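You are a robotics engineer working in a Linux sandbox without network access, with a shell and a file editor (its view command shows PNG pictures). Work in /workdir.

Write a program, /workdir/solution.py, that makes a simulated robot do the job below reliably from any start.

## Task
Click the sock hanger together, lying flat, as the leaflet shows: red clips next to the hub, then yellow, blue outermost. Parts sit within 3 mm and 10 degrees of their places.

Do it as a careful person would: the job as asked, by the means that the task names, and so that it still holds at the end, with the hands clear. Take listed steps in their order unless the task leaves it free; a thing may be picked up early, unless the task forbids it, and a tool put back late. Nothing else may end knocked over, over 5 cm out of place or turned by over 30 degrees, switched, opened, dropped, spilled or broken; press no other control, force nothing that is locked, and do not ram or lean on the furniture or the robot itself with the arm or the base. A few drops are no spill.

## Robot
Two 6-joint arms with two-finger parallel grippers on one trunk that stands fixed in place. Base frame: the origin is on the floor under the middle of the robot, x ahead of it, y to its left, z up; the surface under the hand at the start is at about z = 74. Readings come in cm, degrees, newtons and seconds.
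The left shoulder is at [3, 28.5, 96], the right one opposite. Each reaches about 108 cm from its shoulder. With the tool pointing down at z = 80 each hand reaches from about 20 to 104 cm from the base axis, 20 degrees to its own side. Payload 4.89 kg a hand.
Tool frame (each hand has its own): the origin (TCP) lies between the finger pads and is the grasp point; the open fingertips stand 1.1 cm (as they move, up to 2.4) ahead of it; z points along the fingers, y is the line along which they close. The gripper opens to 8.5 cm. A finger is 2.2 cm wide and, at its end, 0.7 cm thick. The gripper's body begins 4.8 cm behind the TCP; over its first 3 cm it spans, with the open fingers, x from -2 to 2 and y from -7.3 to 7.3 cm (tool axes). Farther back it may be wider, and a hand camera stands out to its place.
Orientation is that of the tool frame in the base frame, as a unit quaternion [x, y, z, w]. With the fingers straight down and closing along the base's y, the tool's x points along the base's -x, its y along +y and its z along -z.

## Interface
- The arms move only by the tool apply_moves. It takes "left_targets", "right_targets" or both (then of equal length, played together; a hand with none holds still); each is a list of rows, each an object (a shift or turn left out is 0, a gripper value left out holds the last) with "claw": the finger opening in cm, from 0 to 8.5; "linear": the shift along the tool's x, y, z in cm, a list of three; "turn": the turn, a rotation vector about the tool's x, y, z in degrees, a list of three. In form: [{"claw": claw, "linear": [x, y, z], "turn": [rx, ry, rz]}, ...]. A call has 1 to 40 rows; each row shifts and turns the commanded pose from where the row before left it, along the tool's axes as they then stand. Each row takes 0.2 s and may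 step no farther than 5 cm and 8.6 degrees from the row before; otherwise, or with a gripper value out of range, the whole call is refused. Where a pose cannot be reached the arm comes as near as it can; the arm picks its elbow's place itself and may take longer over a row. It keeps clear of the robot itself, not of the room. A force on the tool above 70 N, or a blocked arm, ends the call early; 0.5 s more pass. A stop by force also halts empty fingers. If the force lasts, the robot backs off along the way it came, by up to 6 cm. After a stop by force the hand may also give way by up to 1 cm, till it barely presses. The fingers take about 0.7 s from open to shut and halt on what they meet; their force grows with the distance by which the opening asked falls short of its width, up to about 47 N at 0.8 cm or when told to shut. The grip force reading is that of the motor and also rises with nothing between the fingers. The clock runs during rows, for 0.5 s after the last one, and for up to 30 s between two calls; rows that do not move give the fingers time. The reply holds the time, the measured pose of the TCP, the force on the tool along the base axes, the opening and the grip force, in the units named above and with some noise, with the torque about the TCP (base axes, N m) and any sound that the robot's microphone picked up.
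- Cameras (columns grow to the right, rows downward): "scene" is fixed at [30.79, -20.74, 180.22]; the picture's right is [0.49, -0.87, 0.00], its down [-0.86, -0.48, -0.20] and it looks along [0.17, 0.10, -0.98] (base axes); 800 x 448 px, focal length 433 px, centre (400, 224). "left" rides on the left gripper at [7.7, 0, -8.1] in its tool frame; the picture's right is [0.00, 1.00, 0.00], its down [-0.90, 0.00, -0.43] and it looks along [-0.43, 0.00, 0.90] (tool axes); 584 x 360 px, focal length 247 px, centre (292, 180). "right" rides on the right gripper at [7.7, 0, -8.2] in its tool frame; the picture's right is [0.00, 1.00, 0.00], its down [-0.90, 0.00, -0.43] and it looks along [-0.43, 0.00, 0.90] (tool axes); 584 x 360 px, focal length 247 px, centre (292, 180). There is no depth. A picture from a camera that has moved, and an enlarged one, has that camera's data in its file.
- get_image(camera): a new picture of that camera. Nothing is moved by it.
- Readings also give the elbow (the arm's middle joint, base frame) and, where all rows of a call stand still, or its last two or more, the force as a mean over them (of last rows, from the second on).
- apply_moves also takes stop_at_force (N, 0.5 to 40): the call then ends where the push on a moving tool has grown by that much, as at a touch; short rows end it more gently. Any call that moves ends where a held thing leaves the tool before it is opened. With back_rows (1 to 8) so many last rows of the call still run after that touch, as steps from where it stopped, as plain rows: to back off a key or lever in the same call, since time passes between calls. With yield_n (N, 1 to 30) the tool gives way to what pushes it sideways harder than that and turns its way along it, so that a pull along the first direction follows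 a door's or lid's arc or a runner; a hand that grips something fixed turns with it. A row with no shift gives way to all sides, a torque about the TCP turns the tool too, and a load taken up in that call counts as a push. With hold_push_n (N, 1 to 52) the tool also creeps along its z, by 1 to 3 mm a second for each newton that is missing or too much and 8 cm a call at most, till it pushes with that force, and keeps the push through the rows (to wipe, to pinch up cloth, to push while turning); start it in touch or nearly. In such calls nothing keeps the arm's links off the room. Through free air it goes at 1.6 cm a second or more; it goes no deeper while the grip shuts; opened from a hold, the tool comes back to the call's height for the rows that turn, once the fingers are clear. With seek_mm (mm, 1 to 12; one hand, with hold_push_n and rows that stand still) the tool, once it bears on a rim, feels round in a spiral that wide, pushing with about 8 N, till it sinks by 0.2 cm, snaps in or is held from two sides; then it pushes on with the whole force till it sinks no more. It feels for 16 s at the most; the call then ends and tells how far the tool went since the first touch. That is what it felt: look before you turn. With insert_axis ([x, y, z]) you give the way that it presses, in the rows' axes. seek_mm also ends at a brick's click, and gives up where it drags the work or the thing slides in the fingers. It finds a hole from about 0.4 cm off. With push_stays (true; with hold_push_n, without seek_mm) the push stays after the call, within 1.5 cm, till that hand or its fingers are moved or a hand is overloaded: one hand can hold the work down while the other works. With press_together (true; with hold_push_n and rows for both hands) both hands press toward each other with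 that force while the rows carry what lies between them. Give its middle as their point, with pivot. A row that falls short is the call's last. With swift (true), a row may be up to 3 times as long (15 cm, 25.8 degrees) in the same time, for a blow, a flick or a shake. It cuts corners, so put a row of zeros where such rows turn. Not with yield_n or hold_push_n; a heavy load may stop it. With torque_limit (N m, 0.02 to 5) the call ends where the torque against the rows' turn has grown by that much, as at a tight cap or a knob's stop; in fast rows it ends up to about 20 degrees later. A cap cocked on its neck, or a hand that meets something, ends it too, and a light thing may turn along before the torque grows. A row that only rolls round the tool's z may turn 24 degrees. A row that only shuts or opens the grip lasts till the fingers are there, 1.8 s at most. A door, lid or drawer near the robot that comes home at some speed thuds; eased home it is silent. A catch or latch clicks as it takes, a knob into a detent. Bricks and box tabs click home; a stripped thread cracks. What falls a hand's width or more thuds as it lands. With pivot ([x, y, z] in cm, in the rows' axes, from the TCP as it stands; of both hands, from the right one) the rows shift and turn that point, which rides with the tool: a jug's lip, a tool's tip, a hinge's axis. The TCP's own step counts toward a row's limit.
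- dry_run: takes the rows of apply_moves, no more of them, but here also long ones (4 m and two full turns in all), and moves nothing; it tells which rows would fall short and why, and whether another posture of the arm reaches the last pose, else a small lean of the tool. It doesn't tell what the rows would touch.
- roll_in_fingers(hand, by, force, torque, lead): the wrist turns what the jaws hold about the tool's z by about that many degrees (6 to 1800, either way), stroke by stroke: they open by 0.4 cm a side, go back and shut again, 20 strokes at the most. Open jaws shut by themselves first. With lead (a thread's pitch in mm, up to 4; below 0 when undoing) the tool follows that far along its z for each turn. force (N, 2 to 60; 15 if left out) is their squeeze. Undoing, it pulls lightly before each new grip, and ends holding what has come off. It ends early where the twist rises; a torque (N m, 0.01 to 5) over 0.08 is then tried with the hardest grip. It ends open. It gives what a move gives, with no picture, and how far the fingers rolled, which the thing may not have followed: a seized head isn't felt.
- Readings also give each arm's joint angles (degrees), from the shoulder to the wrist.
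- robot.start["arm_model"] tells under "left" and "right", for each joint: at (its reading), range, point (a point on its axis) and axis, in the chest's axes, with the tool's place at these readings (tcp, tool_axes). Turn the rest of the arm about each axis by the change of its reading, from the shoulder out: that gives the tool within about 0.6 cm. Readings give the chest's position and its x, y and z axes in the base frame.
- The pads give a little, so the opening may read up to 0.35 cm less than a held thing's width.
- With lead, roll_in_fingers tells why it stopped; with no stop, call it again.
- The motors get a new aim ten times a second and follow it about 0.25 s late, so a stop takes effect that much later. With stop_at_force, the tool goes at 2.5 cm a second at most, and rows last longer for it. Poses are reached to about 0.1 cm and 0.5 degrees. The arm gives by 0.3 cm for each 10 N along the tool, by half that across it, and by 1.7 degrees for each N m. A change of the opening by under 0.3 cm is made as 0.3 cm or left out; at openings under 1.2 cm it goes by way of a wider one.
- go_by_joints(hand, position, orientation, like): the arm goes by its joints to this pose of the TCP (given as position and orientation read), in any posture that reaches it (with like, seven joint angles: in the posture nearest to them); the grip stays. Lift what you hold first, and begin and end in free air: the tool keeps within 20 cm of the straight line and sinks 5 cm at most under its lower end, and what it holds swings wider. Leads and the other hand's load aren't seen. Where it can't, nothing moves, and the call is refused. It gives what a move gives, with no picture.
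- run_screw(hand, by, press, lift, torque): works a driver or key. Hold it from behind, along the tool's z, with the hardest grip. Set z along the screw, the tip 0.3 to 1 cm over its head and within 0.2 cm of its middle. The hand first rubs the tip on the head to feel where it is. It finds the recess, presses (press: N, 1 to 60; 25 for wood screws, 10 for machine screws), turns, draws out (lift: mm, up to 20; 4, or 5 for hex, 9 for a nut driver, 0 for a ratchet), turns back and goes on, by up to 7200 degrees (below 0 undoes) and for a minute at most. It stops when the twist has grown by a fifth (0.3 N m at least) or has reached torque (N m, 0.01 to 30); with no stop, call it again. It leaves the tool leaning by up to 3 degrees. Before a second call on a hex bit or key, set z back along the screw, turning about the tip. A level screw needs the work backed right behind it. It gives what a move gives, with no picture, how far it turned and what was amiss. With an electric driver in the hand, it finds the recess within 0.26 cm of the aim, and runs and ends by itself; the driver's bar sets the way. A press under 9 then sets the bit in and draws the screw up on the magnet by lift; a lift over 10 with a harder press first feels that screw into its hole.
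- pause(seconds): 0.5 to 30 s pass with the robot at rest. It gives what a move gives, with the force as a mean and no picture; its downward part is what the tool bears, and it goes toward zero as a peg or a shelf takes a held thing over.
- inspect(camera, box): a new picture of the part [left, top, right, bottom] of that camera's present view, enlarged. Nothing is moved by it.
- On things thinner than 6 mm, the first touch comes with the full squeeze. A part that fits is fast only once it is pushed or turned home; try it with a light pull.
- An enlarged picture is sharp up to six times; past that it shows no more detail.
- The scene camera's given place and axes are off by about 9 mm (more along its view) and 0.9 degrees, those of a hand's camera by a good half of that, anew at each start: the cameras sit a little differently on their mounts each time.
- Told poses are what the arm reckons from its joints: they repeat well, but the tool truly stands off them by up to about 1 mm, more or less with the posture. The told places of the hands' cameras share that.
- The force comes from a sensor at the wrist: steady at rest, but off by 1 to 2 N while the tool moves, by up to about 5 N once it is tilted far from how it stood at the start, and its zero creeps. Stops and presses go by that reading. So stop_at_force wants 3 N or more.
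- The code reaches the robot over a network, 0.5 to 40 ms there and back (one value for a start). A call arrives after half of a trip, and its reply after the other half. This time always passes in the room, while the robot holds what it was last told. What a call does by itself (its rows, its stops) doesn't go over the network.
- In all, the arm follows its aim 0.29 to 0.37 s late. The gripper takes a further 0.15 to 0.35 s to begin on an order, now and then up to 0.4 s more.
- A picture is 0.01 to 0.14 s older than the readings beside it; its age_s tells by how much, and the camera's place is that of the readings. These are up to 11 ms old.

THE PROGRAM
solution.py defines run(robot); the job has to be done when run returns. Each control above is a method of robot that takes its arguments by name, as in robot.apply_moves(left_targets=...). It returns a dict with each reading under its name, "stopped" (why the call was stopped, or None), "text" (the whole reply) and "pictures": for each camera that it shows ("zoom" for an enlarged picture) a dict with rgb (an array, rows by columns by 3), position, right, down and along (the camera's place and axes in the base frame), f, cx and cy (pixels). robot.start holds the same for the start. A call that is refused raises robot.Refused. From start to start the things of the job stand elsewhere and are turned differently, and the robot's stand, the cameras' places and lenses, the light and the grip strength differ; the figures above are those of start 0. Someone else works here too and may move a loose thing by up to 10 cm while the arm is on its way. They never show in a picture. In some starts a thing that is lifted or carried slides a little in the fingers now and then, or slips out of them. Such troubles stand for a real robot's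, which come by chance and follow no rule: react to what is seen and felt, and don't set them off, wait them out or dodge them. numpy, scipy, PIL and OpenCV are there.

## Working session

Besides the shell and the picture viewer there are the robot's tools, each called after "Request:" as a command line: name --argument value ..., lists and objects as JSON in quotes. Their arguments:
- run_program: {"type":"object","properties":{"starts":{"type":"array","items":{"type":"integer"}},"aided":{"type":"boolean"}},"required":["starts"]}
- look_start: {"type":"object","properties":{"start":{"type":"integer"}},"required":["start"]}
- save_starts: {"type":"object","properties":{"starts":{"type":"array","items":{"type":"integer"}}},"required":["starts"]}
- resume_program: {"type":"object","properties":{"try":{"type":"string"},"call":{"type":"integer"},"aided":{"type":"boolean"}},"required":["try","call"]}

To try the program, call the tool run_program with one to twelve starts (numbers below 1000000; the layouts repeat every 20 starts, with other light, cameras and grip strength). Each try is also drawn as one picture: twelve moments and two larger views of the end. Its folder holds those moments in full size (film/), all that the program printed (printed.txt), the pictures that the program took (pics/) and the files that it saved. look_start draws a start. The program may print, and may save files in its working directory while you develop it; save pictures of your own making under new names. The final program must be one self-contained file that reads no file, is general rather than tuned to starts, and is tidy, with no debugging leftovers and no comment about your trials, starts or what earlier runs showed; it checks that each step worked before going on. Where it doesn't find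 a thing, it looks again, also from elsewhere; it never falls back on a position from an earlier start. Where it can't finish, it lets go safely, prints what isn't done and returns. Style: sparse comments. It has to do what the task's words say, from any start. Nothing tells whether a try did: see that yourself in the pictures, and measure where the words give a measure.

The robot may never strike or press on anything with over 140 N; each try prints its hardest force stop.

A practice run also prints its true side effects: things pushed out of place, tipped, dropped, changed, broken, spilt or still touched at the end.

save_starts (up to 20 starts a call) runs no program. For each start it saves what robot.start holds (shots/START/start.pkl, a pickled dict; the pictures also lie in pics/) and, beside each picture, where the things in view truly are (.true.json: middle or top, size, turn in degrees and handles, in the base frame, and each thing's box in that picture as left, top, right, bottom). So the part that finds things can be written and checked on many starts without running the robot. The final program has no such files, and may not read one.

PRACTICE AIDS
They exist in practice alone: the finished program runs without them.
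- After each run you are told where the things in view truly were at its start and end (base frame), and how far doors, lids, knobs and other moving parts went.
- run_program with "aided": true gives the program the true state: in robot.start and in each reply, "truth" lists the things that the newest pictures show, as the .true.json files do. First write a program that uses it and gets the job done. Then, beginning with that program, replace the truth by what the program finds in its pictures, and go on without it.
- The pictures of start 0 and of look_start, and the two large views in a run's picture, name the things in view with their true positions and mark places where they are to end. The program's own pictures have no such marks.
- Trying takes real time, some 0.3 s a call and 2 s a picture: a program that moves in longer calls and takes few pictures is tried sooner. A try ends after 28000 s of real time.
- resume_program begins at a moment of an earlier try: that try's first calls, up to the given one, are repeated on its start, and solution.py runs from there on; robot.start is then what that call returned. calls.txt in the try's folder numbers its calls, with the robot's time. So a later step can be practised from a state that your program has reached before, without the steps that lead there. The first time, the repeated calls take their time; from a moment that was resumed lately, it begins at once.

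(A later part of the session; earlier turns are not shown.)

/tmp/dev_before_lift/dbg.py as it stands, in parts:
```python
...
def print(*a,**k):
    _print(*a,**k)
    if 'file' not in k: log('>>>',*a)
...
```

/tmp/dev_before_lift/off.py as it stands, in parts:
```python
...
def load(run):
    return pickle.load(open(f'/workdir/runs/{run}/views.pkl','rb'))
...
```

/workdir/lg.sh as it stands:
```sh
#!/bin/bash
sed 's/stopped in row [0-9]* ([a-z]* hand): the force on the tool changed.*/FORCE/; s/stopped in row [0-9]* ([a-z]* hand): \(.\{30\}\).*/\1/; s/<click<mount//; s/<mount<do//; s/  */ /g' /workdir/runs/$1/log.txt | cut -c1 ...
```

View /workdir/runs/024_start19/film.png

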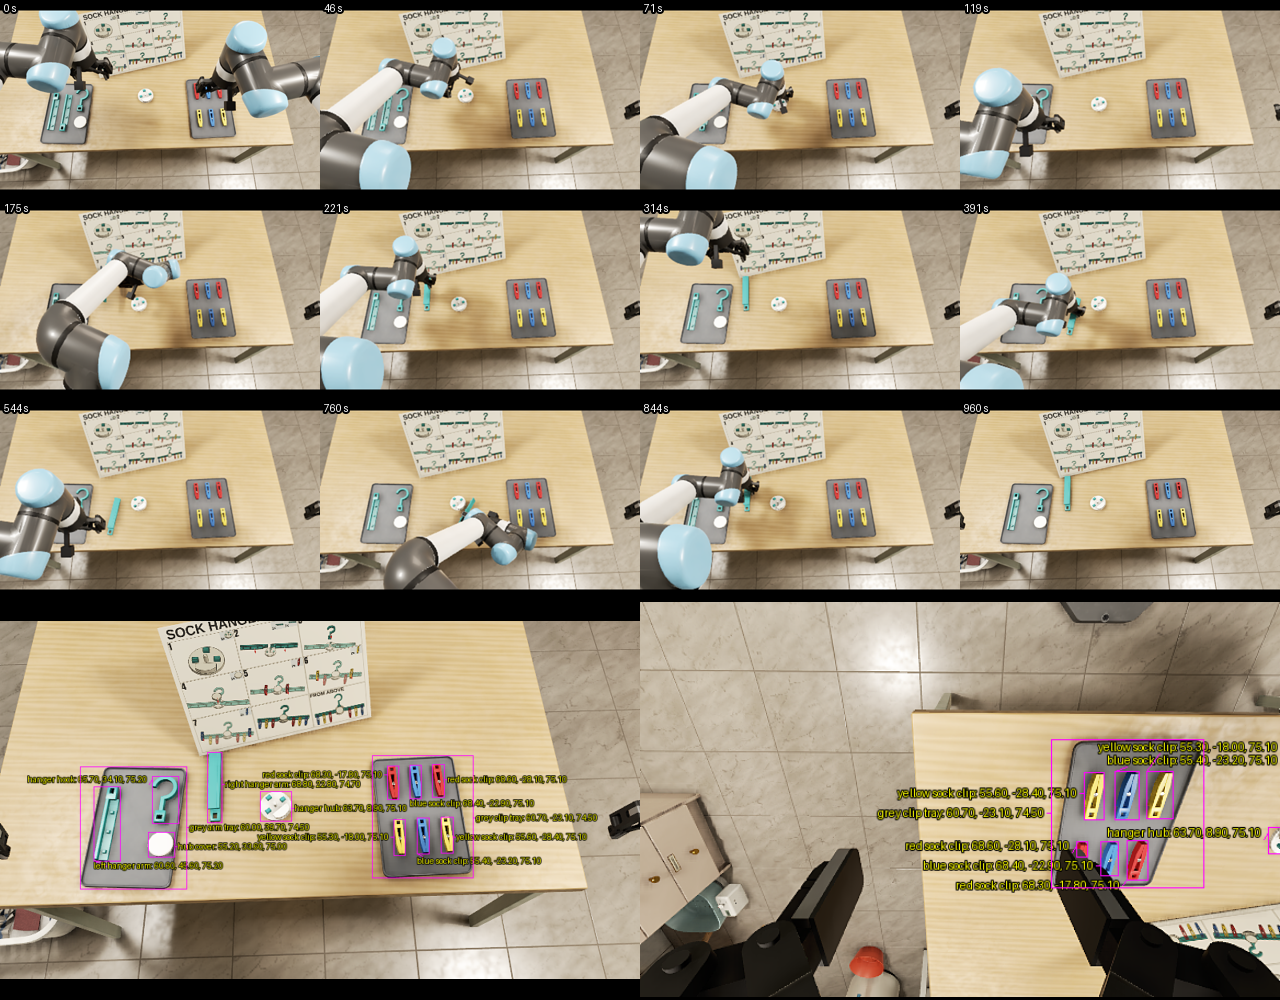

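```bash
cd /workdir; W=190 ./lg.sh 024_start24 | sed -n '/SABOTAGE dropped blue clip of the left/,$p' | grep -v "recognise clip score 0.[0-6]" | head -150 | grep -v "let_go<pick\|move<pick<click"
```

```text
SABOTAGE dropped blue clip of the left arm at 0.43
 t709 r let_go<keep_hold<thread [68.52 -1.76 80.99] yaw 0 miss [0. 0. 0.] F [0.3 0.2 0.3] w 2.91 
 t711 r move<let_go<keep_hold [68.51 -1.73 86.91] yaw 0 miss [-0.01 0.03 -0.08] F [-0.2 0.3 0.2] w 2.91 
>>> Trying again: the blue clip of the left arm slipped out
 t713 r move<travel<search [62.92 -1.77 89.98] yaw 0 miss [0.01 0.02 0. ] F [0.5 1. 0.6] w 8.51 
 ov331 recognise clip score 0.72 n 289 moved [-0.72 0.30 -0.74 | -0.3 -0.2 5.5] at [69.33 -4.68 73.54] yaw -154.5 tilt 0.4
 ov332 recognise clip score 0.72 n 289 moved [-0.72 0.30 -0.74 | -0.3 -0.2 5.5] at [69.33 -4.68 73.54] yaw -154.5 tilt 0.4
 ov347 recognise clip score 0.89 n 289 moved [0.58 0.36 0.42 | -1.5 -0.2 -4.7] at [69.22 -4.78 75.02] yaw 3.9 tilt 178.5
 ov349 recognise clip score 0.85 n 291 moved [0.54 0.19 1.59 | 5.5 0.0 -3.3] at [69.16 -4.75 75.1 ] yaw 13.5 tilt 175.6
 t719 r move<travel<pick [67.77 -1.98 81.63] yaw 25 miss [ 0. -0. -0.04] F [0.3 0.4 0.5] w 8.51 
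 ov350 measure clip score 0.46 n 115 moved [-0.41 -0.02 -0.00 | -0.0 -0.0 20.4] at [68.65 -4.82 74.47] yaw 24.2 tilt 0.0
 ov351 measure clip score 0.57 n 116 moved [-0.13 -0.03 -0.00 | 0.0 0.1 20.9] at [68.92 -4.81 73.97] yaw 24.7 tilt 0.1
 ov352 measure clip score 0.87 n 291 moved [0.14 0.06 0.25 | 0.8 0.1 -0.4] at [69.21 -4.78 75.08] yaw -3.6 tilt 179.3
 t724 r feel<pick<click [67.9 -1.93 76.51] yaw 25 miss [0.07 0.1 0.9 ] F [ 0.4 -0.7 2. ] w 8.51 FORCE
 ov353 measure clip score 0.30 n 127 moved [-0.10 0.16 0.00 | -0.0 0.0 12.5] at [69.05 -4.65 74.48] yaw 8.9 tilt 0.0
 ov354 measure clip score 0.26 n 129 moved [0.17 0.19 -0.00 | 0.0 -0.0 7.6] at [69.32 -4.64 73.98] yaw 4.0 tilt 0.0
 ov355 measure clip score 0.87 n 292 moved [0.09 0.00 0.15 | 0.1 0.1 -0.1] at [69.22 -4.78 75.07] yaw 5.5 tilt 179.5
>>> Trying again: the fingers did not get the blue clip of the left arm
 t730 r move<travel<pick [67.8 -2.09 81.59] yaw 25 miss [-0.05 -0.06 -0.01] F [0. 0.5 0.2] w 8.51 
 ov356 measure clip score 0.41 n 114 moved [-0.51 0.04 -0.00 | 0.0 -0.0 17.6] at [68.65 -4.81 74.48] yaw 23.1 tilt 0.0
 ov357 measure clip score 0.66 n 116 moved [-0.24 0.03 -0.00 | 0.0 0.0 19.0] at [68.92 -4.8 73.97] yaw 24.5 tilt 0.0
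 ov358 measure clip score 0.87 n 291 moved [0.06 -0.02 0.13 | 0.0 -0.1 0.0] at [69.21 -4.77 75.07] yaw -19.2 tilt 179.4
 t734 r feel<pick<click [67.81 -2. 76.52] yaw 25 miss [-0.03 0.01 0.92] F [ 0.5 -0.4 1.6] w 8.51 FORCE
 ov359 measure clip score 0.21 n 177 moved [-0.76 1.06 0.00 | -0.0 -0.0 0.1] at [68.79 -3.54 74.48] yaw -19.1 tilt 0.0
 ov360 measure clip score 0.22 n 180 moved [-0.33 1.14 0.00 | 0.0 -0.0 -4.9] at [69.22 -3.61 73.98] yaw -24.0 tilt 0.0
 ov361 measure clip score 0.87 n 292 moved [0.06 0.01 0.13 | -0.0 0.1 -0.0] at [69.21 -4.79 75.07] yaw 2.8 tilt 179.4
>>> Trying again: the fingers did not get the blue clip of the left arm
 t740 r move<travel<pick [67.87 -2.03 81.54] yaw 25 miss [ 0.03 0. -0.06] F [0. 0.5 0.5] w 8.51 
 ov362 measure clip score 0.41 n 114 moved [-0.50 0.01 -0.00 | 0.1 0.0 18.0] at [68.65 -4.82 74.48] yaw 20.8 tilt 0.1
 ov363 measure clip score 0.61 n 116 moved [-0.23 0.02 -0.00 | 0.0 0.1 21.1] at [68.92 -4.81 73.97] yaw 23.9 tilt 0.1
 ov364 measure clip score 0.86 n 291 moved [0.06 -0.01 0.12 | 0.1 0.0 -0.0] at [69.2 -4.78 75.09] yaw 0.6 tilt 179.5
 t744 r feel<pick<click [67.84 -2.01 76.53] yaw 25 miss [0. 0.01 0.93] F [ 0.3 -0.3 2. ] w 8.51 FORCE
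 ov365 measure clip score 0.28 n 118 moved [-0.54 0.27 0.00 | -0.0 0.0 13.0] at [68.6 -4.54 74.48] yaw 13.6 tilt 0.0
 ov366 measure clip score 0.30 n 128 moved [-0.20 0.06 0.00 | -0.0 0.0 7.2] at [68.95 -4.74 73.98] yaw 7.8 tilt 0.0
 ov367 measure clip score 0.87 n 292 moved [0.07 0.01 0.12 | -0.1 0.0 0.0] at [69.22 -4.78 75.07] yaw 4.9 tilt 179.4
>>> Trying again: the fingers did not get the blue clip of the left arm
 t750 r move<travel<pick [67.87 -2.01 81.6 ] yaw 25 miss [ 0.02 0.02 -0. ] F [0.2 0.2 0.8] w 8.48 
 ov368 measure clip score 0.38 n 117 moved [-0.50 0.05 -0.00 | -0.0 -0.0 19.4] at [68.66 -4.8 74.48] yaw 24.3 tilt 0.0
 ov369 measure clip score 0.63 n 116 moved [-0.22 0.04 -0.00 | 0.0 0.1 19.2] at [68.94 -4.79 73.97] yaw 24.0 tilt 0.1
 ov370 measure clip score 0.87 n 291 moved [0.08 -0.02 0.13 | 0.1 -0.0 -0.0] at [69.22 -4.76 75.08] yaw -4.6 tilt 179.5
 t754 r feel<pick<click [67.84 -1.97 76.52] yaw 25 miss [-0.02 0.04 0.92] F [ 0.1 -0.5 1.5] w 8.51 FORCE
 ov371 measure clip score 0.27 n 128 moved [-0.11 0.12 0.00 | 0.0 -0.0 8.9] at [69.06 -4.65 74.48] yaw 4.2 tilt 0.0
 ov372 measure clip score 0.27 n 129 moved [0.16 0.15 -0.00 | -0.0 -0.0 9.0] at [69.33 -4.65 73.98] yaw 4.3 tilt 0.0
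 ov373 measure clip score 0.87 n 292 moved [0.04 0.03 0.09 | -0.1 -0.0 0.0] at [69.21 -4.79 75.11] yaw -1.3 tilt 179.4
>>> Trying again: the fingers did not get the blue clip of the left arm
 t760 r move<travel<pick [67.86 -2.04 81.57] yaw 25 miss [-0. -0.01 -0.03] F [0. 0.4 1. ] w 8.48 
 ov374 measure clip score 0.25 n 127 moved [-0.55 0.06 -0.00 | -0.0 0.0 11.5] at [68.63 -4.74 74.48] yaw 10.2 tilt 0.0
 ov375 measure clip score 0.29 n 133 moved [-0.29 0.13 -0.00 | -0.0 -0.0 4.2] at [68.89 -4.68 73.98] yaw 2.9 tilt 0.0
 ov376 measure clip score 0.88 n 291 moved [0.04 -0.03 0.11 | 0.1 -0.0 -0.0] at [69.2 -4.77 75.09] yaw -6.4 tilt 179.5
 t763 r move<draw_clear<pick [67.84 -2.01 78.58] yaw 25 miss [ 0. 0.01 -0.02] F [0. 0.2 0.8] w 0.0 
 t764 r feel<draw_clear<pick [67.85 -2.02 77.57] yaw 25 miss [ 0.01 -0. 1.97] F [0.5 0.3 1.5] w 0.0 FORCE
 t768 r draw_clear<pick<click [70.82 -1.93 77.58] yaw 25 miss [-0.03 0.09 0.01] F [-0.6 0.3 2.7] w 0.0 
 t769 r move<draw_clear<pick [70.81 -1.94 83.45] yaw 25 miss [-0.01 -0.01 -0.13] F [ 0.2 0.5 -0.3] w 0.0 
>>> Trying again: the blue clip of the left arm had to be drawn clear
 t775 r move<travel<park [ 45.2 -50.05 105.89] yaw 0 miss [ 0.2 -0.05 -0.09] F [0.3 0.5 0.3] w 0.0 
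 t779 l move<travel<survey [ 42.02 21.82 108.02] yaw 0 miss [ 0.02 -0.18 0.03] F [-0.1 0.5 0.2] w 8.51 
 t782 l move<travel<survey [ 66.11 21.91 107.99] yaw 0 miss [ 0.11 -0.09 0. ] F [-0.2 0.1 1. ] w 8.51 
 ov377 recognise clip score 0.81 n 232 moved [-0.26 0.30 -0.48 | -3.8 -0.7 5.2] at [72.15 -4.34 73.8 ] yaw -154.8 tilt 3.9
 t787 l move<travel<park [ 45.01 49.94 106.03] yaw 0 miss [ 0.01 -0.06 0.04] F [1. 0.1 1.4] w 8.51 
 t790 r move<travel<survey [ 42.06 -22.07 107.86] yaw 0 miss [ 0.06 -0.07 -0.12] F [0.4 0.3 0.5] w 8.51 
 t793 r move<travel<survey [ 66.08 -22.02 107.87] yaw 0 miss [ 0.08 -0.02 -0.11] F [0. 0.1 0.2] w 8.51 
survey lost []
 t798 r move<travel<pick [72.01 -4.07 82.84] yaw -65 miss [-0.01 -0.08 -0.13] F [-0.1 0.6 0.5] w 3.19 
 ov378 measure clip score 0.37 n 223 moved [0.17 -0.07 -0.00 | -0.0 -0.0 -1.2] at [71.93 -4.28 74.47] yaw -155.9 tilt 0.0
 ov379 measure clip score 0.72 n 223 moved [0.12 0.54 0.00 | 0.0 -0.0 0.1] at [72.24 -4.81 73.98] yaw -154.7 tilt 0.0
 ov380 measure clip score 0.96 n 223 moved [0.13 0.34 -0.31 | -0.0 -0.3 0.1] at [72.13 -4.62 73.59] yaw -154.6 tilt 4.0
 t803 r feel<pick<click [71.98 -4.24 76.85] yaw -65 miss [-0.02 0. -0.11] F [0.6 0.3 0.3] w 3.19 
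 t805 r grip<pick<click [71.98 -4.24 76.84] yaw -65 miss [-0.02 0. -0.12] F [0.3 0.1 0.6] w 1.79 
 ov381 pick held clip score 0.82 n 158 moved [0.01 0.11 -0.30 | -1.1 0.7 -0.2]
 t809 r move<carry<thread [63.76 26.85 80.27] yaw 3 miss [-0.03 -0.06 -0.11] F [0.2 0.2 0.4] w 1.79 
 ov382 thread held clip score 0.86 n 160 moved [0.00 0.00 -0.00 | -0.0 0.0 -0.0]
 ov383 thread left arm score 0.86 n 123 moved [-0.00 0.20 0.00 | -0.0 0.0 -0.0] at [63.81 8.46 73.98] yaw -87.0 tilt 0.0
 t811 r move<thread<thread [61.79 22.31 80.27] yaw 3 miss [ 0.04 -0.08 -0.07] F [-0.1 0.7 0.3] w 1.79 
 t815 r feel<thread<thread [61.8 22.34 77.36] yaw 3 miss [ 0.04 -0.02 0.48] F [0.3 0.7 1.3] w 1.79 FORCE
 THREAD True above seat [0.05 0.03 0.18 | -1.2 0.6 -0.0]
 t816 r press [61.8 22.34 77.36] yaw 3 miss [0. 0. 0.25] F [-0.4 0.2 4.5] w 1.79 
 t816 r press [61.81 22.35 77.36] yaw 3 miss [0.01 0.01 0.5 ] F [-1.6 -1. 10.2] w 1.79 
 t817 r press [61.8 22.34 77.36] yaw 3 miss [0. 0. 0.75] F [ 0.9 0.8 12.8] w 1.79 
 t818 r press [61.82 22.36 77.36] yaw 3 miss [0.02 0.02 1. ] F [-3.2 -2.2 19.6] w 1.79 
 t819 r press [61.82 22.37 77.34] yaw 3 miss [0.02 0.03 1.23] F [-1.3 -0.8 21.9] w 1.79 
 t820 r press [61.82 22.37 77.34] yaw 3 miss [0.02 0.03 1.48] F [-2. -2.2 27.9] w 1.79 
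 t821 r press [61.84 22.38 77.34] yaw 3 miss [0.04 0.04 1.73] F [-2.9 -3.1 31.4] w 1.79 
 t822 r press [61.83 22.42 77.31] yaw 3 miss [0.03 0.08 1.95] F [-4. -4.5 36.9] w 1.79 
 t823 r press [61.85 22.44 77.31] yaw 3 miss [0.05 0.1 2.2 ] F [-4.7 -5.8 40.7] w 1.79 
 t824 r press [61.88 22.45 77.27] yaw 3 miss [0.08 0.11 2.41] F [-4.8 -4.1 44.7] w 1.79 
 t824 r press [61.93 22.48 77.2 ] yaw 3 miss [0.13 0.14 2.59] F [-4.9 -4.7 47.8] w 1.79 
 t825 r press [61.97 22.51 77.16] yaw 3 miss [0.17 0.17 2.8 ] F [-4.1 -6.1 51.7] w 1.79 
 t826 r press [62. 22.51 77.09] yaw 3 miss [0.2 0.17 2.98] F [-4.3 -4.9 54.1] w 1.79 
 t829 r let_go [62.03 22.55 77.09] yaw 3 miss [0.03 0.04 0. ] F [0. 0.4 0.8] w 2.8 
 t831 r move<let_go<click [61.74 22.35 80.07] yaw 3 miss [-0.26 -0.16 -3.02] F [ 0.3 0.2 -0.1] w 2.77 
 ov384 on_seat clip score 0.89 n 211 moved [0.03 -0.03 0.13 | 0.1 0.2 -0.6] at [62.24 22.37 74.11] yaw -87.6 tilt 0.2
 ov385 on_seat left arm score 0.90 n 73 moved [0.00 -0.17 -0.00 | -0.1 -0.2 -0.7] at [63.64 8.45 73.97] yaw -87.6 tilt 0.2
 CHECK blue clip of the left arm True
 t834 r move<travel<click [62.28 22.37 78.86] yaw 3 miss [ 0.05 0.01 -0.01] F [0.3 0.2 0.6] w 0.0 
 t836 r feel [62.27 22.39 78.03] yaw 3 miss [0.04 0.03 0.66] F [0.5 0.4 1.4] w 0.0 FORCE
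 t837 r press [62.27 22.39 78.03] yaw 3 miss [0. 0. 0.25] F [-0.6 -0.4 6.5] w 0.0 
 t838 r press [62.28 22.39 78.02] yaw 3 miss [0.01 0. 0.49] F [-1.2 -1.7 10.2] w 0.0 
 t839 r press [62.29 22.4 78.02] yaw 3 miss [0.02 0.01 0.74] F [-1.8 -2.4 13.7] w 0.0 
 t840 r press [62.31 22.41 78.01] yaw 3 miss [0.04 0.02 0.98] F [-2.6 -3.5 19.6] w 0.0 
 t840 r press [62.35 22.43 78.04] yaw 3 miss [0.08 0.04 1.26] F [-3.7 -4. 23.1] w 0.0 
 t841 r press [62.36 22.44 78.04] yaw 3 miss [0.09 0.05 1.51] F [-4.1 -2.5 27.8] w 0.0 
 t842 r press [62.37 22.45 78.04] yaw 3 miss [0.1 0.06 1.76] F [-2.5 -3.6 31.6] w 0.0 
 t843 r press [62.39 22.46 78.04] yaw 3 miss [0.12 0.07 2.01] F [-3.2 -4.4 36.4] w 0.0 
 t844 r press [62.4 22.48 78.03] yaw 3 miss [0.13 0.09 2.25] F [-3.7 -5.3 40.3] w 0.0 
 t845 r press [62.41 22.52 78.03] yaw 3 miss [0.14 0.13 2.5 ] F [-5. -6.2 45.6] w 0.0 
 t846 r press [62.53 22.53 77.69] yaw 3 miss [0.26 0.14 2.41] F [0.4 1. 3. ] w 0.0 the force on the tool passed i
 t848 r move [62.19 22.36 82.6 ] yaw 3 miss [-0.04 -0. -0.07] F [ 0.1 0.4 -1.6] w 0.0 
 t850 r grip [62.21 22.35 82.63] yaw 3 miss [-0.01 -0.01 -0.02] F [0.4 0.6 0.5] w 6.05 
 ov386 on_seat clip score 0.33 n 212 moved [0.66 -0.20 0.40 | 2.2 -0.2 -0.6] at [62.1 21.74 74.38] yaw -88.2 tilt 2.2
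 CHECK blue clip of the left arm False
>>> Trying again: the blue clip of the left arm is not on its seat
 t857 r move<travel<park [ 45.12 -50.08 106.06] yaw 0 miss [ 0.12 -0.08 0.08] F [0.5 1. 0.2] w 6.05 
 t863 l move<travel<search [60.75 6.32 90.03] yaw 0 miss [ 0.02 -0.04 0.04] F [0.6 0. 1.3] w 8.51 
 ov387 recognise joined score 0.86 n 2161 moved [0.00 0.21 -0.25 | -0.2 -0.0 0.3] at [63.14 7.44 74.04] yaw -88.2 tilt 0.2
 t868 l move<travel<search [56.19 22.28 89.98] yaw 0 miss [-0.01 -0. -0.01] F [ 0.3 -0.6 1. ] w 8.51 
 ov388 recognise clip score 0.74 n 259 moved [-0.10 0.11 -0.40 | 3.4 0.2 0.2] at [61.53 22.01 73.88] yaw -109.8 tilt 3.4
 ov389 recognise clip score 0.74 n 259 moved [-0.10 0.11 -0.40 | 3.4 0.2 0.2] at [61.53 22.01 73.88] yaw -109.8 tilt 3.4
 ov404 recognise clip score 0.88 n 258 moved [0.05 -0.06 -0.16 | -4.6 1.0 -0.5] at [61.35 22.02 75.61] yaw 93.4 tilt 175.3
 ov406 recognise clip score 0.72 n 246 moved [-0.05 -0.06 0.32 | -3.0 -0.9 0.8] at [61.23 21.95 76.32] yaw 62.8 tilt 167.0
 t876 l move<travel<pick [58.39 23.05 81.93] yaw 70 miss [0.01 0.01 0.03] F [ 0.4 -0.3 1.5] w 8.51 
 ov407 measure clip score 0.58 n 128 moved [-0.16 0.16 -0.00 | 0.0 -0.0 -20.9] at [61.15 21.85 74.49] yaw 72.5 tilt 0.0
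 ov408 measure clip score 0.66 n 99 moved [0.05 -0.05 0.00 | 0.0 -0.1 -20.2] at [61.35 22.07 73.99] yaw 73.2 tilt 0.1
 ov409 measure clip score 0.88 n 284 moved [0.02 -0.02 0.06 | 0.1 0.5 0.2] at [61.3 22.04 75.66] yaw 105.9 tilt 175.2
 t880 l feel<pick<click [58.38 23.03 76.03] yaw 71 miss [ 0.01 -0.02 0.13] F [-0.5 0. 5.8] w 8.57 
 t883 l grip<pick<click [58.42 23.07 77.07] yaw 71 miss [0.05 0.02 1.17] F [-7. 2.2 26.9] w 5.99 
 ov410 pick held clip score 0.23 n 261 moved [-0.77 0.12 0.48 | 2.5 -31.7 0.7]
 ov411 measure clip score 0.22 n 153 moved [-0.81 1.25 0.00 | -0.0 0.0 3.9] at [60.31 20.89 74.49] yaw 109.8 tilt 0.0
 ov412 measure clip score 0.29 n 89 moved [0.18 -0.40 0.00 | -0.0 0.0 3.9] at [61.62 22.3 73.99] yaw 109.8 tilt 0.0
 ov413 measure clip score 0.88 n 284 moved [-0.23 0.55 0.03 | -0.5 0.1 4.2] at [61.73 21.61 75.72] yaw 108.6 tilt 174.7
>>> Trying again: the fingers did not get the blue clip of the left arm
 t896 l move<travel<pick [58.87 22.81 81.88] yaw -114 miss [-0.02 -0.03 -0.04] F [ 0.4 -0.2 0.5] w 8.51 
 ov414 measure clip score 0.42 n 108 moved [-0.50 0.17 -0.00 | -0.0 -0.0 -11.3] at [61.73 21.07 74.49] yaw 97.3 tilt 0.0
 ov415 measure clip score 0.38 n 71 moved [-0.77 0.32 0.00 | -0.0 0.0 -2.5] at [61.67 20.76 73.99] yaw 106.2 tilt 0.0
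 ov416 measure clip score 0.88 n 282 moved [-0.01 0.00 0.05 | -0.0 0.4 -0.8] at [61.73 21.59 75.71] yaw 114.4 tilt 174.5
```

View /workdir/runs/024_start24/film.png

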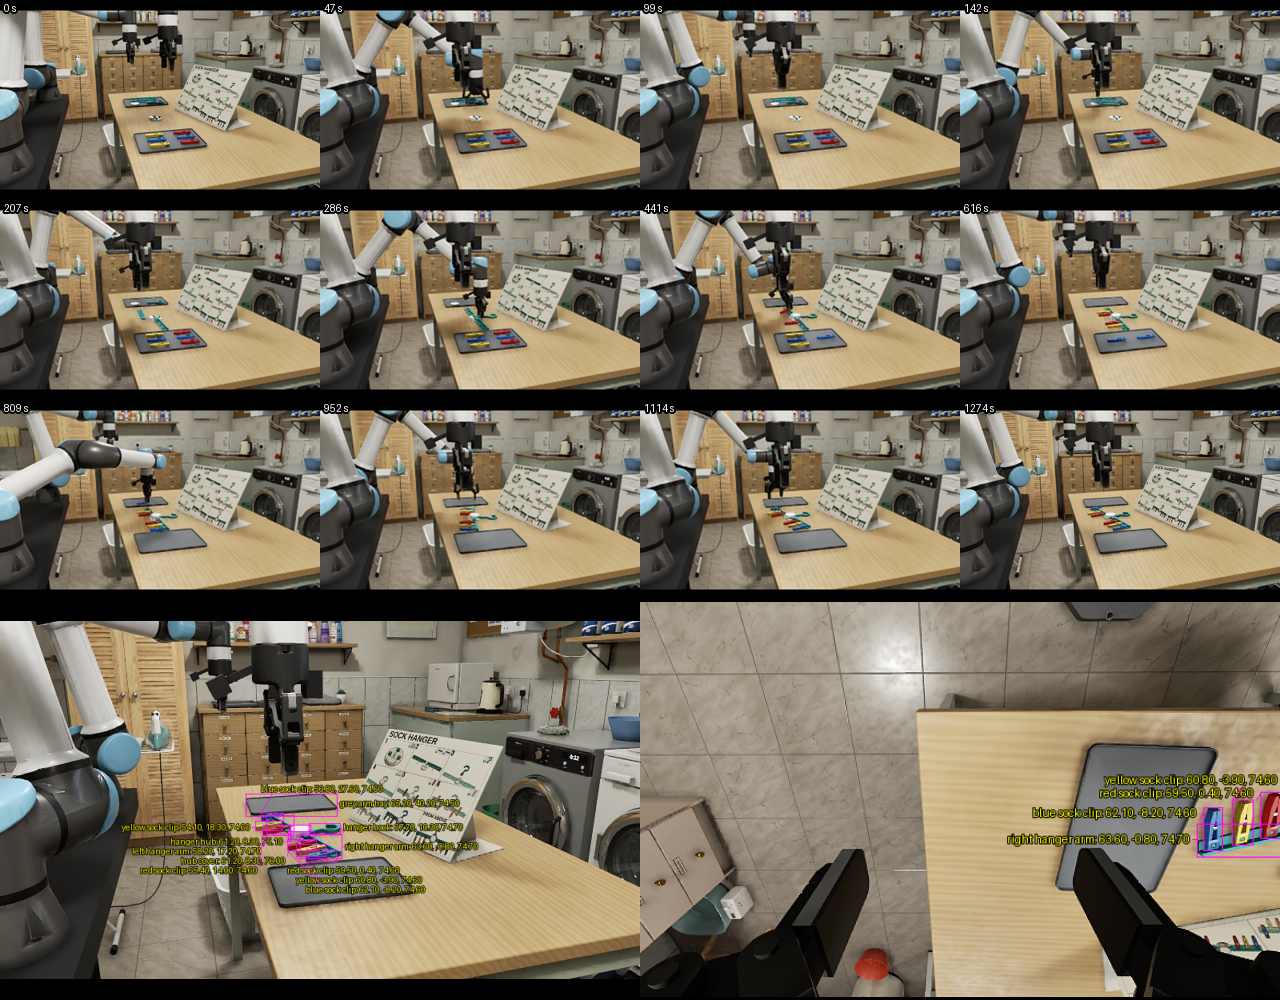

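```bash
cd /workdir; W=150 ./lg.sh 024_start24 | sed -n '/^ t896 /,$p' | grep -v "clip score 0.[0-7]" | grep -v "let_go<pick\|move<pick<click\|travel<"
```

```text
 ov416 measure clip score 0.88 n 282 moved [-0.01 0.00 0.05 | -0.0 0.4 -0.8] at [61.73 21.59 75.71] yaw 114.4 tilt 174.5
 t900 l feel<pick<click [58.95 22.8 76.03] yaw -113 miss [ 0.06 -0.01 0.1 ] F [-0.5 -0.9 3.8] w 8.57 
 t902 l grip<pick<click [58.98 22.79 76.72] yaw -113 miss [ 0.09 -0.02 0.79] F [-3.1 1.6 18.4] w 6.05 
 ov420 measure clip score 0.86 n 225 moved [0.06 1.12 0.18 | -0.1 -0.2 -0.7] at [62.8 21.24 75.69] yaw 109.0 tilt 174.5
>>> Trying again: the fingers did not get the blue clip of the left arm
 ov423 measure clip score 0.85 n 220 moved [-0.02 0.00 0.12 | 0.3 -0.3 0.7] at [62.83 21.27 75.67] yaw 106.1 tilt 174.9
 t919 l feel<pick<click [60.04 22.37 76.05] yaw 67 miss [ 0.08 -0.06 0.14] F [-0.6 -0.4 5.7] w 8.57 
 t921 l grip<pick<click [60.16 22.34 76.71] yaw 67 miss [ 0.2 -0.09 0.8 ] F [-1.3 0.9 17.9] w 6.05 
 ov427 measure clip score 0.83 n 206 moved [0.16 1.22 0.19 | 0.7 -0.4 -0.3] at [64.01 20.9 75.66] yaw 101.5 tilt 175.7
>>> Trying again: the fingers did not get the blue clip of the left arm
 ov430 measure clip score 0.89 n 228 moved [-0.04 -0.04 -0.07 | -1.1 0.4 -0.3] at [63.95 20.88 75.73] yaw 102.7 tilt 174.5
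 t938 l feel<pick<click [61.17 22. 76.05] yaw -112 miss [ 0.07 -0.07 0.11] F [0.8 0. 2.8] w 8.51 
 t940 l grip<pick<click [61.29 21.98 76.71] yaw -112 miss [ 0.19 -0.09 0.77] F [-3.3 2. 18.1] w 6.08 
 ov434 measure clip score 0.87 n 215 moved [0.12 1.15 0.15 | -0.4 -0.3 -0.6] at [65.08 20.59 75.75] yaw 93.9 tilt 174.2
>>> Trying again: the fingers did not get the blue clip of the left arm
 ov437 measure clip score 0.89 n 261 moved [-0.02 0.01 0.11 | 0.4 -0.6 1.1] at [65.11 20.6 75.74] yaw 83.9 tilt 174.7
 t955 l move<draw_clear<pick [62.43 21.76 79.11] yaw 68 miss [0.1 0.01 0. ] F [ 0.5 -0.5 1.3] w 0.0 
 t957 l feel<draw_clear<pick [62.42 21.77 77.93] yaw 68 miss [0.09 0.02 1.82] F [ 0.4 -0.1 1.8] w 0.0 FORCE
 t960 l draw_clear<pick<click [65.38 21.73 77.94] yaw 68 miss [-0.04 -0.04 0.01] F [ 0.3 -0.3 1.3] w 0.0 
 t962 l move<draw_clear<pick [65.33 21.73 83.93] yaw 68 miss [-0.05 0. -0.01] F [ 0.2 -0.6 0.3] w 0.0 
>>> Trying again: the blue clip of the left arm had to be drawn clear
 ov439 recognise clip score 0.91 n 299 moved [-0.50 -6.57 -0.45 | 0.0 1.3 177.8] at [55.86 -7.67 73.84] yaw -112.2 tilt 0.8
survey lost []
 ov440 measure cover score 0.90 n 97 moved [0.38 -0.50 0.00 | -0.0 -0.0 3.0] at [62.65 7.04 75.43] yaw -85.2 tilt 0.0
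 t994 l move<pick<make_room [62.57 7.01 79.53] yaw 5 miss [-0.08 -0.03 -0.06] F [ 0.3 -0.1 1.5] w 6.83 
 t996 l feel<pick<make_room [62.57 7.03 77.59] yaw 5 miss [-0.08 -0.01 -0.1 ] F [ 0.2 -0.8 1.6] w 6.83 
 t998 l grip<pick<make_room [62.58 7.03 77.62] yaw 5 miss [-0.07 -0.01 -0.07] F [ 0.3 -0.3 1.2] w 5.4 
 ov441 pick held cover score 0.91 n 87 moved [-0.07 0.04 0.01 | 0.1 0.0 0.0]
 t1000 l move<carry<put_down [60.99 8.35 78.07] yaw 15 miss [-0.07 0.03 -0.06] F [ 0.8 -0.4 -1.6] w 5.4 
 t1002 l feel<put_down<make_room [61.04 8.34 77.62] yaw 15 miss [0. 0.01 1.51] F [ 0.7 -0.4 -0.7] w 5.4 FORCE
 t1004 l let_go<put_down<make_room [61.04 8.34 77.63] yaw 15 miss [0. 0. 0.01] F [ 0.5 -0.5 0.8] w 6.47 
 t1006 l move<let_go<put_down [60.99 8.29 83.6 ] yaw 15 miss [-0.05 -0.05 -0.02] F [ 0.3 -0.3 0.5] w 6.47 
 ov442 measure cover score 0.92 n 96 moved [0.01 0.03 0.01 | 0.1 -0.0 3.0] at [61.16 8.44 75.43] yaw -72.3 tilt 0.1
 ov444 measure clip score 0.91 n 210 moved [-0.72 0.77 0.00 | 0.1 0.0 10.3] at [56.85 -7.29 73.98] yaw -101.9 tilt 0.1
 t1022 r feel<pick<click [56.46 -7.17 77. ] yaw -12 miss [0.1 0.02 0. ] F [0.4 0.6 0. ] w 3.16 
 t1023 r grip<pick<click [56.47 -7.16 77. ] yaw -12 miss [0.11 0.03 0. ] F [0.6 1.2 0.1] w 1.79 
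 ov445 pick held clip score 0.86 n 160 moved [-0.06 0.03 0.00 | 0.1 -0.0 -0.0]
 t1028 r move<carry<thread [56.25 28.41 80.21] yaw 18 miss [0.11 0.02 0.01] F [ 0.7 0.5 -1.9] w 1.79 
 ov446 thread held clip score 0.82 n 158 moved [0.00 -0.00 -0.00 | 0.0 0.0 0.1]
 ov447 thread left arm score 0.07 n 136 moved [-1.65 -0.22 0.00 | -0.0 0.0 1.0] at [59.8 11.94 73.99] yaw -71.2 tilt 0.0
 t1032 r move<carry<put_down [56.48 -7.21 80.48] yaw -12 miss [ 0.02 -0.03 -0. ] F [ 0.6 0.5 -1.9] w 1.79 
 t1036 r feel<put_down<thread [56.47 -7.21 77.02] yaw -12 miss [ 0. -0.02 1.53] F [ 0.8 0.5 -1. ] w 1.79 FORCE
 t1038 r let_go<put_down<thread [56.47 -7.2 76.98] yaw -12 miss [ 0. 0.01 -0.04] F [0.9 0.8 0.1] w 2.8 
 t1040 r move<let_go<put_down [56.53 -7.18 83. ] yaw -12 miss [ 0.06 0.03 -0.02] F [ 0.6 1.1 -0.6] w 2.8 
>>> Trying again: the hub is not where it was
 ov448 recognise joined score 0.85 n 2130 moved [0.05 0.19 -0.23 | -0.2 0.0 0.5] at [61.16 8.42 74.05] yaw -102.3 tilt 0.2
 ov449 measure cover score 0.86 n 97 moved [0.03 -0.01 0.00 | 0.0 -0.0 3.0] at [61.15 8.4 75.43] yaw -99.3 tilt 0.0
 t1059 l move<pick<make_room [61.16 8.39 79.59] yaw -9 miss [ 0.01 -0.01 0. ] F [ 0.8 -0.4 1.6] w 6.83 
 t1062 l feel<pick<make_room [61.15 8.4 77.73] yaw -9 miss [0. 0. 0.04] F [ 0.4 -0.4 1.3] w 6.83 
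 t1063 l grip<pick<make_room [61.14 8.34 77.75] yaw -9 miss [-0.01 -0.06 0.06] F [0.1 0.8 3.7] w 5.4 
 ov450 pick held cover score 0.91 n 88 moved [-0.02 0.01 -0.00 | 0.0 0.0 0.0]
 t1066 l move<carry<put_down [61.17 8.36 78.24] yaw 20 miss [-0.02 0.02 -0.03] F [ 0.3 -0.3 -1. ] w 5.4 
 t1068 l feel<put_down<make_room [61.17 8.3 77.74] yaw 20 miss [-0.01 -0.04 1.48] F [-0.1 -0.4 1.3] w 5.4 FORCE
 t1069 l let_go<put_down<make_room [61.17 8.3 77.74] yaw 20 miss [0. 0. 0.] F [ 0.2 -0.4 1. ] w 6.47 
 t1072 l move<let_go<put_down [61.18 8.31 83.71] yaw 20 miss [ 0.01 0.01 -0.03] F [ 0.9 -1. 0.1] w 6.47 
 ov451 measure cover score 0.88 n 97 moved [0.02 0.08 0.00 | 0.1 -0.0 0.0] at [61.23 8.4 75.43] yaw -70.1 tilt 0.1
>>> Trying again: the blue clip of the left arm is not where it was
 ov471 recognise clip score 0.83 n 296 moved [0.67 0.80 0.68 | 0.3 -1.6 -1.2] at [59.27 29.27 74.75] yaw -80.4 tilt 178.4
 ov472 recognise clip score 0.83 n 296 moved [0.65 0.84 0.64 | -9.6 -1.7 -1.1] at [59.25 29.23 74.79] yaw -88.9 tilt 178.4
 ov514 measure clip score 0.85 n 287 moved [0.07 0.41 0.02 | -0.9 1.5 -0.1] at [59.42 29.19 75.14] yaw 110.4 tilt 179.6
 t1111 l feel<pick<click [56.81 27.67 76.09] yaw -59 miss [0.03 0.05 0.48] F [-0.2 -1. 2.5] w 8.57 FORCE
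 ov517 measure clip score 0.85 n 291 moved [-0.01 -0.01 0.08 | -0.1 -0.0 -0.1] at [59.41 29.21 75.12] yaw 104.8 tilt 179.4
>>> Trying again: the fingers did not get the blue clip of the left arm
 ov520 measure clip score 0.90 n 282 moved [0.04 0.01 0.03 | -0.1 0.1 0.7] at [59.37 29.28 75.18] yaw 121.8 tilt 179.3
 t1127 l feel<pick<click [56.8 27.69 76.05] yaw 121 miss [ 0.06 -0. 0.43] F [ 0.1 -0.2 4.1] w 8.57 FORCE
 ov523 measure clip score 0.91 n 282 moved [0.01 0.00 0.07 | 0.0 0.0 -0.0] at [59.38 29.27 75.16] yaw 125.8 tilt 179.3
>>> Trying again: the fingers did not get the blue clip of the left arm
 ov526 measure clip score 0.85 n 291 moved [-0.05 -0.00 0.09 | 0.1 -0.1 -0.7] at [59.42 29.2 75.14] yaw 115.5 tilt 179.4
 t1143 l feel<pick<click [56.79 27.65 76.09] yaw -59 miss [0.01 0.01 0.48] F [ 0.1 -1. 2.6] w 8.51 FORCE
 ov529 measure clip score 0.85 n 291 moved [-0.04 -0.01 0.09 | -0.0 -0.0 -0.0] at [59.42 29.2 75.13] yaw 107.5 tilt 179.4
>>> Trying again: the fingers did not get the blue clip of the left arm
 ov532 measure clip score 0.90 n 282 moved [0.03 0.01 0.05 | -0.1 0.1 0.7] at [59.39 29.27 75.17] yaw 126.1 tilt 179.3
 t1159 l feel<pick<click [56.79 27.68 76.06] yaw 121 miss [0.03 0.01 0.44] F [-0.4 -0.9 2.8] w 8.51 FORCE
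 ov535 measure clip score 0.91 n 282 moved [0.02 -0.04 0.05 | -0.1 -0.1 0.0] at [59.36 29.24 75.18] yaw 117.1 tilt 179.3
>>> Trying again: the fingers did not get the blue clip of the left arm
survey lost []
 t1196 l feel<pick<click [56.74 27.55 76.09] yaw -59 miss [-0.01 0.04 0.67] F [-0.5 -1.3 2.5] w 8.57 FORCE
>>> Trying again: the blue clip of the left arm is not where it was
 ov559 recognise clip score 0.84 n 304 moved [0.01 0.36 0.37 | -0.5 0.4 -1.2] at [59.47 29.22 75.07] yaw -169.7 tilt 179.4
 ov560 recognise clip score 0.85 n 304 moved [0.01 0.39 0.43 | -10.2 0.3 -1.2] at [59.47 29.22 75.08] yaw -131.7 tilt 179.6
 ov564 measure clip score 0.85 n 291 moved [-0.01 -0.02 0.07 | -0.2 -0.4 -0.2] at [59.41 29.21 75.11] yaw 103.8 tilt 179.5
 t1216 l feel<pick<click [56.74 27.67 76.09] yaw -59 miss [-0.02 0.02 0.48] F [ 0.3 -0.3 0.8] w 8.51 FORCE
 ov567 measure clip score 0.86 n 291 moved [-0.05 -0.02 0.07 | -0.0 -0.0 -0.0] at [59.4 29.2 75.13] yaw 100.8 tilt 179.5
>>> Trying again: the fingers did not get the blue clip of the left arm
 ov570 measure clip score 0.91 n 282 moved [0.02 0.01 0.02 | -0.3 0.1 0.7] at [59.38 29.24 75.18] yaw 117.6 tilt 179.3
 t1232 l feel<pick<click [56.74 27.63 76.12] yaw 121 miss [-0.01 -0.02 0.5 ] F [-0.7 -0.7 2.2] w 8.51 FORCE
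 ov573 measure clip score 0.91 n 282 moved [0.04 0.02 0.06 | 0.0 0.1 -0.0] at [59.39 29.26 75.17] yaw 125.6 tilt 179.3
>>> Trying again: the fingers did not get the blue clip of the left arm
 ov576 measure clip score 0.86 n 291 moved [-0.01 -0.03 0.09 | 0.2 -0.1 -0.7] at [59.38 29.22 75.14] yaw 101.4 tilt 179.5
 t1248 l feel<pick<click [56.78 27.63 76.1 ] yaw -59 miss [ 0.04 -0.02 0.49] F [-0.3 -1. 3. ] w 8.51 FORCE
 ov579 measure clip score 0.85 n 291 moved [-0.03 0.02 0.09 | -0.0 0.0 0.0] at [59.4 29.23 75.12] yaw 106.1 tilt 179.5
>>> Trying again: the fingers did not get the blue clip of the left arm
 ov582 measure clip score 0.90 n 281 moved [-0.00 0.01 0.03 | -0.1 0.1 0.7] at [59.38 29.27 75.18] yaw 130.8 tilt 179.3
 t1264 l feel<pick<click [56.74 27.7 76.07] yaw 121 miss [-0.01 0.02 0.45] F [-0.1 -1.1 2.8] w 8.51 FORCE
 ov585 measure clip score 0.91 n 282 moved [0.01 -0.01 0.06 | -0.0 -0.0 0.0] at [59.38 29.25 75.17] yaw 124.1 tilt 179.3
>>> Trying again: the fingers did not get the blue clip of the left arm
>>> Stopped: the fingers did not get the blue clip of the left arm
>>> Not clicked on: blue clip of the left arm
```

```bash
cd /workdir; python3 - <<'E'
import pickle
s=pickle.load(open('shots/2/start.pkl','rb'))
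m=s['arm_model']['left']
for k in m: print(k,m[k])
E
grep -h -A1 " feel \[" runs/0[12]*/log.txt | grep -c press; grep -h " feel<click" runs/0[12]*/log.txt | sed 's/  */ /g' | awk '{print $0}' | cut -c1-110 | head -40
```

```text
at [-1.39, 11.04, 0.0, 91.35, 102.39, 90.02, -1.54]
range [[-170.0, 170.0], [-95.0, 112.0], [0.0, 0.0], [2.0, 164.0], [-66.0, 273.0], [-170.0, 170.0], [-175.0, 175.0]]
point [[6.0, 42.0, 0.0], [6.34, 28.2, 0.0], [6.34, 28.2, 0.0], [14.16, 41.5, 41.71], [52.43, 42.43, 33.3], [52.74, 29.73, 33.3], [62.74, 29.98, 23.3]]
axis [[0.0, 0.0, -1.0], [-0.0243, 0.9997, 0.0], [0.0, 0.0, 0.0], [-0.0243, 0.9997, 0.0], [0.0243, -0.9997, 0.0], [0.9997, 0.0243, -0.0001], [0.0001, -0.0004, 1.0]]
slides [False, False, False, False, False, False, False]
tcp [62.73, 29.98, 9.09]
tool_axes [[-1.0, 0.0026, 0.0001], [0.0026, 1.0, 0.0004], [-0.0001, 0.0004, -1.0]]
0
 t235 l feel<click<mount [62.48 10.3 77.92] yaw -72 miss [0.02 0.02 0.28] F [-0.2 -0.2 0.8] w 0.0 stopped in r
 t170 r feel<click<mount [63.54 -2.23 77.99] yaw -66 miss [-0.03 -0.06 0.38] F [0.4 0.2 1.3] w 0.0 stopped in 
 t253 l feel<click<mount [62.02 1.52 77.96] yaw -67 miss [0.06 0.03 0.34] F [-0.3 0.7 1.5] w 0.0 stopped in ro
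 t248 l feel<click<mount [42.46 1.56 77.94] yaw -107 miss [0. 0.04 0.28] F [-0.2 -0.2 1.1] w 0.0 stopped in ro
 t624 r feel<click<mount [ 68.7 -15.29 77.74] yaw 24 miss [-0.03 -0.05 0.29] F [-0.6 0.2 0.9] w 0.0 stopped in
 t330 l feel<click<mount [44.41 8.61 77.87] yaw 10 miss [-0.03 -0.02 0.34] F [ 0.1 -0.8 1.4] w 0.0 stopped in 
 t138 l feel<click<mount [63.83 6.33 77.92] yaw -85 miss [ 0.05 -0.04 0.4 ] F [ 0.2 -0.1 1.6] w 0.0 stopped in
 t173 l feel<click<mount [63.45 10.57 77.92] yaw -83 miss [ 0.01 -0.03 0.37] F [-0.4 0.5 1.3] w 0.0 stopped in
 t207 l feel<click<mount [66.15 8.69 77.9 ] yaw 6 miss [0.07 0.01 0.29] F [-0.4 0. 0.8] w 0.0 stopped in row 6
 t272 r feel<click<mount [63.27 1.13 77.72] yaw 4 miss [ 0.02 -0.06 0.24] F [ 0.5 -0.1 1.4] w 0.0 stopped in r
 t306 r feel<click<mount [61.9 15.33 77.71] yaw 7 miss [-0.02 0.06 0.25] F [-0.5 -0.6 4.2] w 0.0 
 t337 r feel<click<mount [63.77 -3.27 77.7 ] yaw 4 miss [ 0.06 -0.03 0.19] F [ 0.5 -0.2 6.3] w 0.0 
 t370 r feel<click<mount [61.43 19.8 77.69] yaw 7 miss [ 0.03 -0. 0.2 ] F [-0.8 -0.6 4.3] w 0.0 
 t404 r feel<click<mount [64.08 -7.67 77.71] yaw 4 miss [ 0.01 -0.01 0.25] F [ 0.8 -0.2 1.3] w 0.0 stopped in 
 t437 r feel<click<mount [60.8 24.38 77.69] yaw 7 miss [-0.04 0.01 0.23] F [-0.3 -0.8 5.2] w 0.0 
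 t192 l feel<click<mount [59.63 -3.05 77.96] yaw -115 miss [-0.06 0.06 0.3 ] F [0. 0.1 0.9] w 0.0 stopped in r
 t269 r feel<click<mount [61.66 0.5 77.94] yaw 65 miss [0.02 0.04 0.37] F [0.3 0.2 1.2] w 0.0 stopped in row 6
 t311 l feel<click<mount [62.86 -2.49 77.98] yaw -26 miss [ 0.06 -0. 0.29] F [0. 0. 0.9] w 0.0 stopped in row 
 t381 r feel<click<mount [56.76 -7.59 77.8 ] yaw -26 miss [ 0.07 -0.02 0.35] F [0.3 0. 1.1] w 0.0 stopped in r
 t418 r feel<click<mount [56.72 -7.61 77.71] yaw -26 miss [-0.04 -0.02 0.29] F [0.2 0.3 1. ] w 0.0 stopped in 
 t453 r feel<click<mount [63.11 5.09 77.72] yaw -26 miss [ 0.01 -0.02 0.31] F [ 0.1 -0.9 0.3] w 0.0 stopped in
 t489 r feel<click<mount [ 54.85 -11.68 77.79] yaw -26 miss [ 0. -0.01 0.34] F [0.2 0. 1.1] w 0.0 stopped in r
 t530 r feel<click<mount [65.3 9.19 77.71] yaw -27 miss [-0.03 0.02 0.28] F [-1. -0.3 4.5] w 0.0 
 t563 r feel<click<mount [ 52.98 -15.58 77.71] yaw -26 miss [-0.01 0.04 0.31] F [0.5 0.2 0.2] w 0.0 stopped in
 t598 r feel<click<mount [67.29 13.11 77.69] yaw -26 miss [-0.07 -0.03 0.26] F [-1.1 -0.6 5.6] w 0.0 
 t831 r feel<click<mount [44.74 15.45 77.8 ] yaw 5 miss [0.04 0.01 0.36] F [-0.9 -0.6 1.7] w 0.0 stopped in ro
 t413 l feel<click<mount [64.63 1.43 78.05] yaw 21 miss [0.02 0.05 0.61] F [0. 0. 0.8] w 0.0 stopped in row 7 
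 t483 l feel<click<mount [64.76 1.37 78.04] yaw 21 miss [0. 0.07 0.64] F [0.5 0.1 0.6] w 0.0 stopped in row 7 
 t527 l feel<click<mount [65.08 1.2 78.02] yaw 21 miss [ 0.04 -0.02 0.64] F [ 0. -0.2 0.7] w 0.0 stopped in ro
 t265 l feel<click<mount [61.76 11.58 77.92] yaw -75 miss [-0.03 0.02 0.28] F [-0.2 -0.1 2. ] w 0.0 stopped in
 t868 r feel<click<mount [58.36 25.29 77.7 ] yaw 14 miss [-0.01 0.02 0.28] F [0.1 0.2 5.5] w 0.0 
 t196 r feel<click<mount [60.02 -2.98 77.92] yaw 64 miss [0.07 0.02 0.29] F [ 0.4 -0.1 0.3] w 0.0 stopped in r
 t247 l feel<click<mount [61.66 1.02 77.96] yaw 65 miss [-0.03 -0.01 0.29] F [0.7 0.2 1.6] w 0.0 stopped in ro
 t282 l feel<click<mount [62.95 -2.07 77.97] yaw -25 miss [ 0.02 -0.03 0.3 ] F [0. 0.1 1.2] w 0.0 stopped in r
 t352 r feel<click<mount [56.98 -7.24 77.73] yaw -25 miss [-0.04 -0.01 0.32] F [-0.2 0.1 0.7] w 0.0 stopped in
 t388 r feel<click<mount [63.23 5.68 77.73] yaw -26 miss [0.02 0.01 0.3 ] F [ 0.4 -0.6 0.5] w 0.0 stopped in r
 t424 r feel<click<mount [ 55.12 -11.28 77.71] yaw -26 miss [-0.03 -0.01 0.29] F [ 0.1 -0.2 0.5] w 0.0 stopped
 t459 r feel<click<mount [65.23 9.75 77.72] yaw -26 miss [-0.02 -0. 0.3 ] F [ 0.1 -0.6 0.6] w 0.0 stopped in r
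 t494 r feel<click<mount [ 53.33 -15.3 77.78] yaw -25 miss [ 0.01 -0.03 0.36] F [0.1 0.2 0.6] w 0.0 stopped in
 t529 r feel<click<mount [ 53.36 -15.25 77.71] yaw -26 miss [ 0.02 -0.03 0.33] F [-0.2 0.6 0.3] w 0.0 stopped 
```

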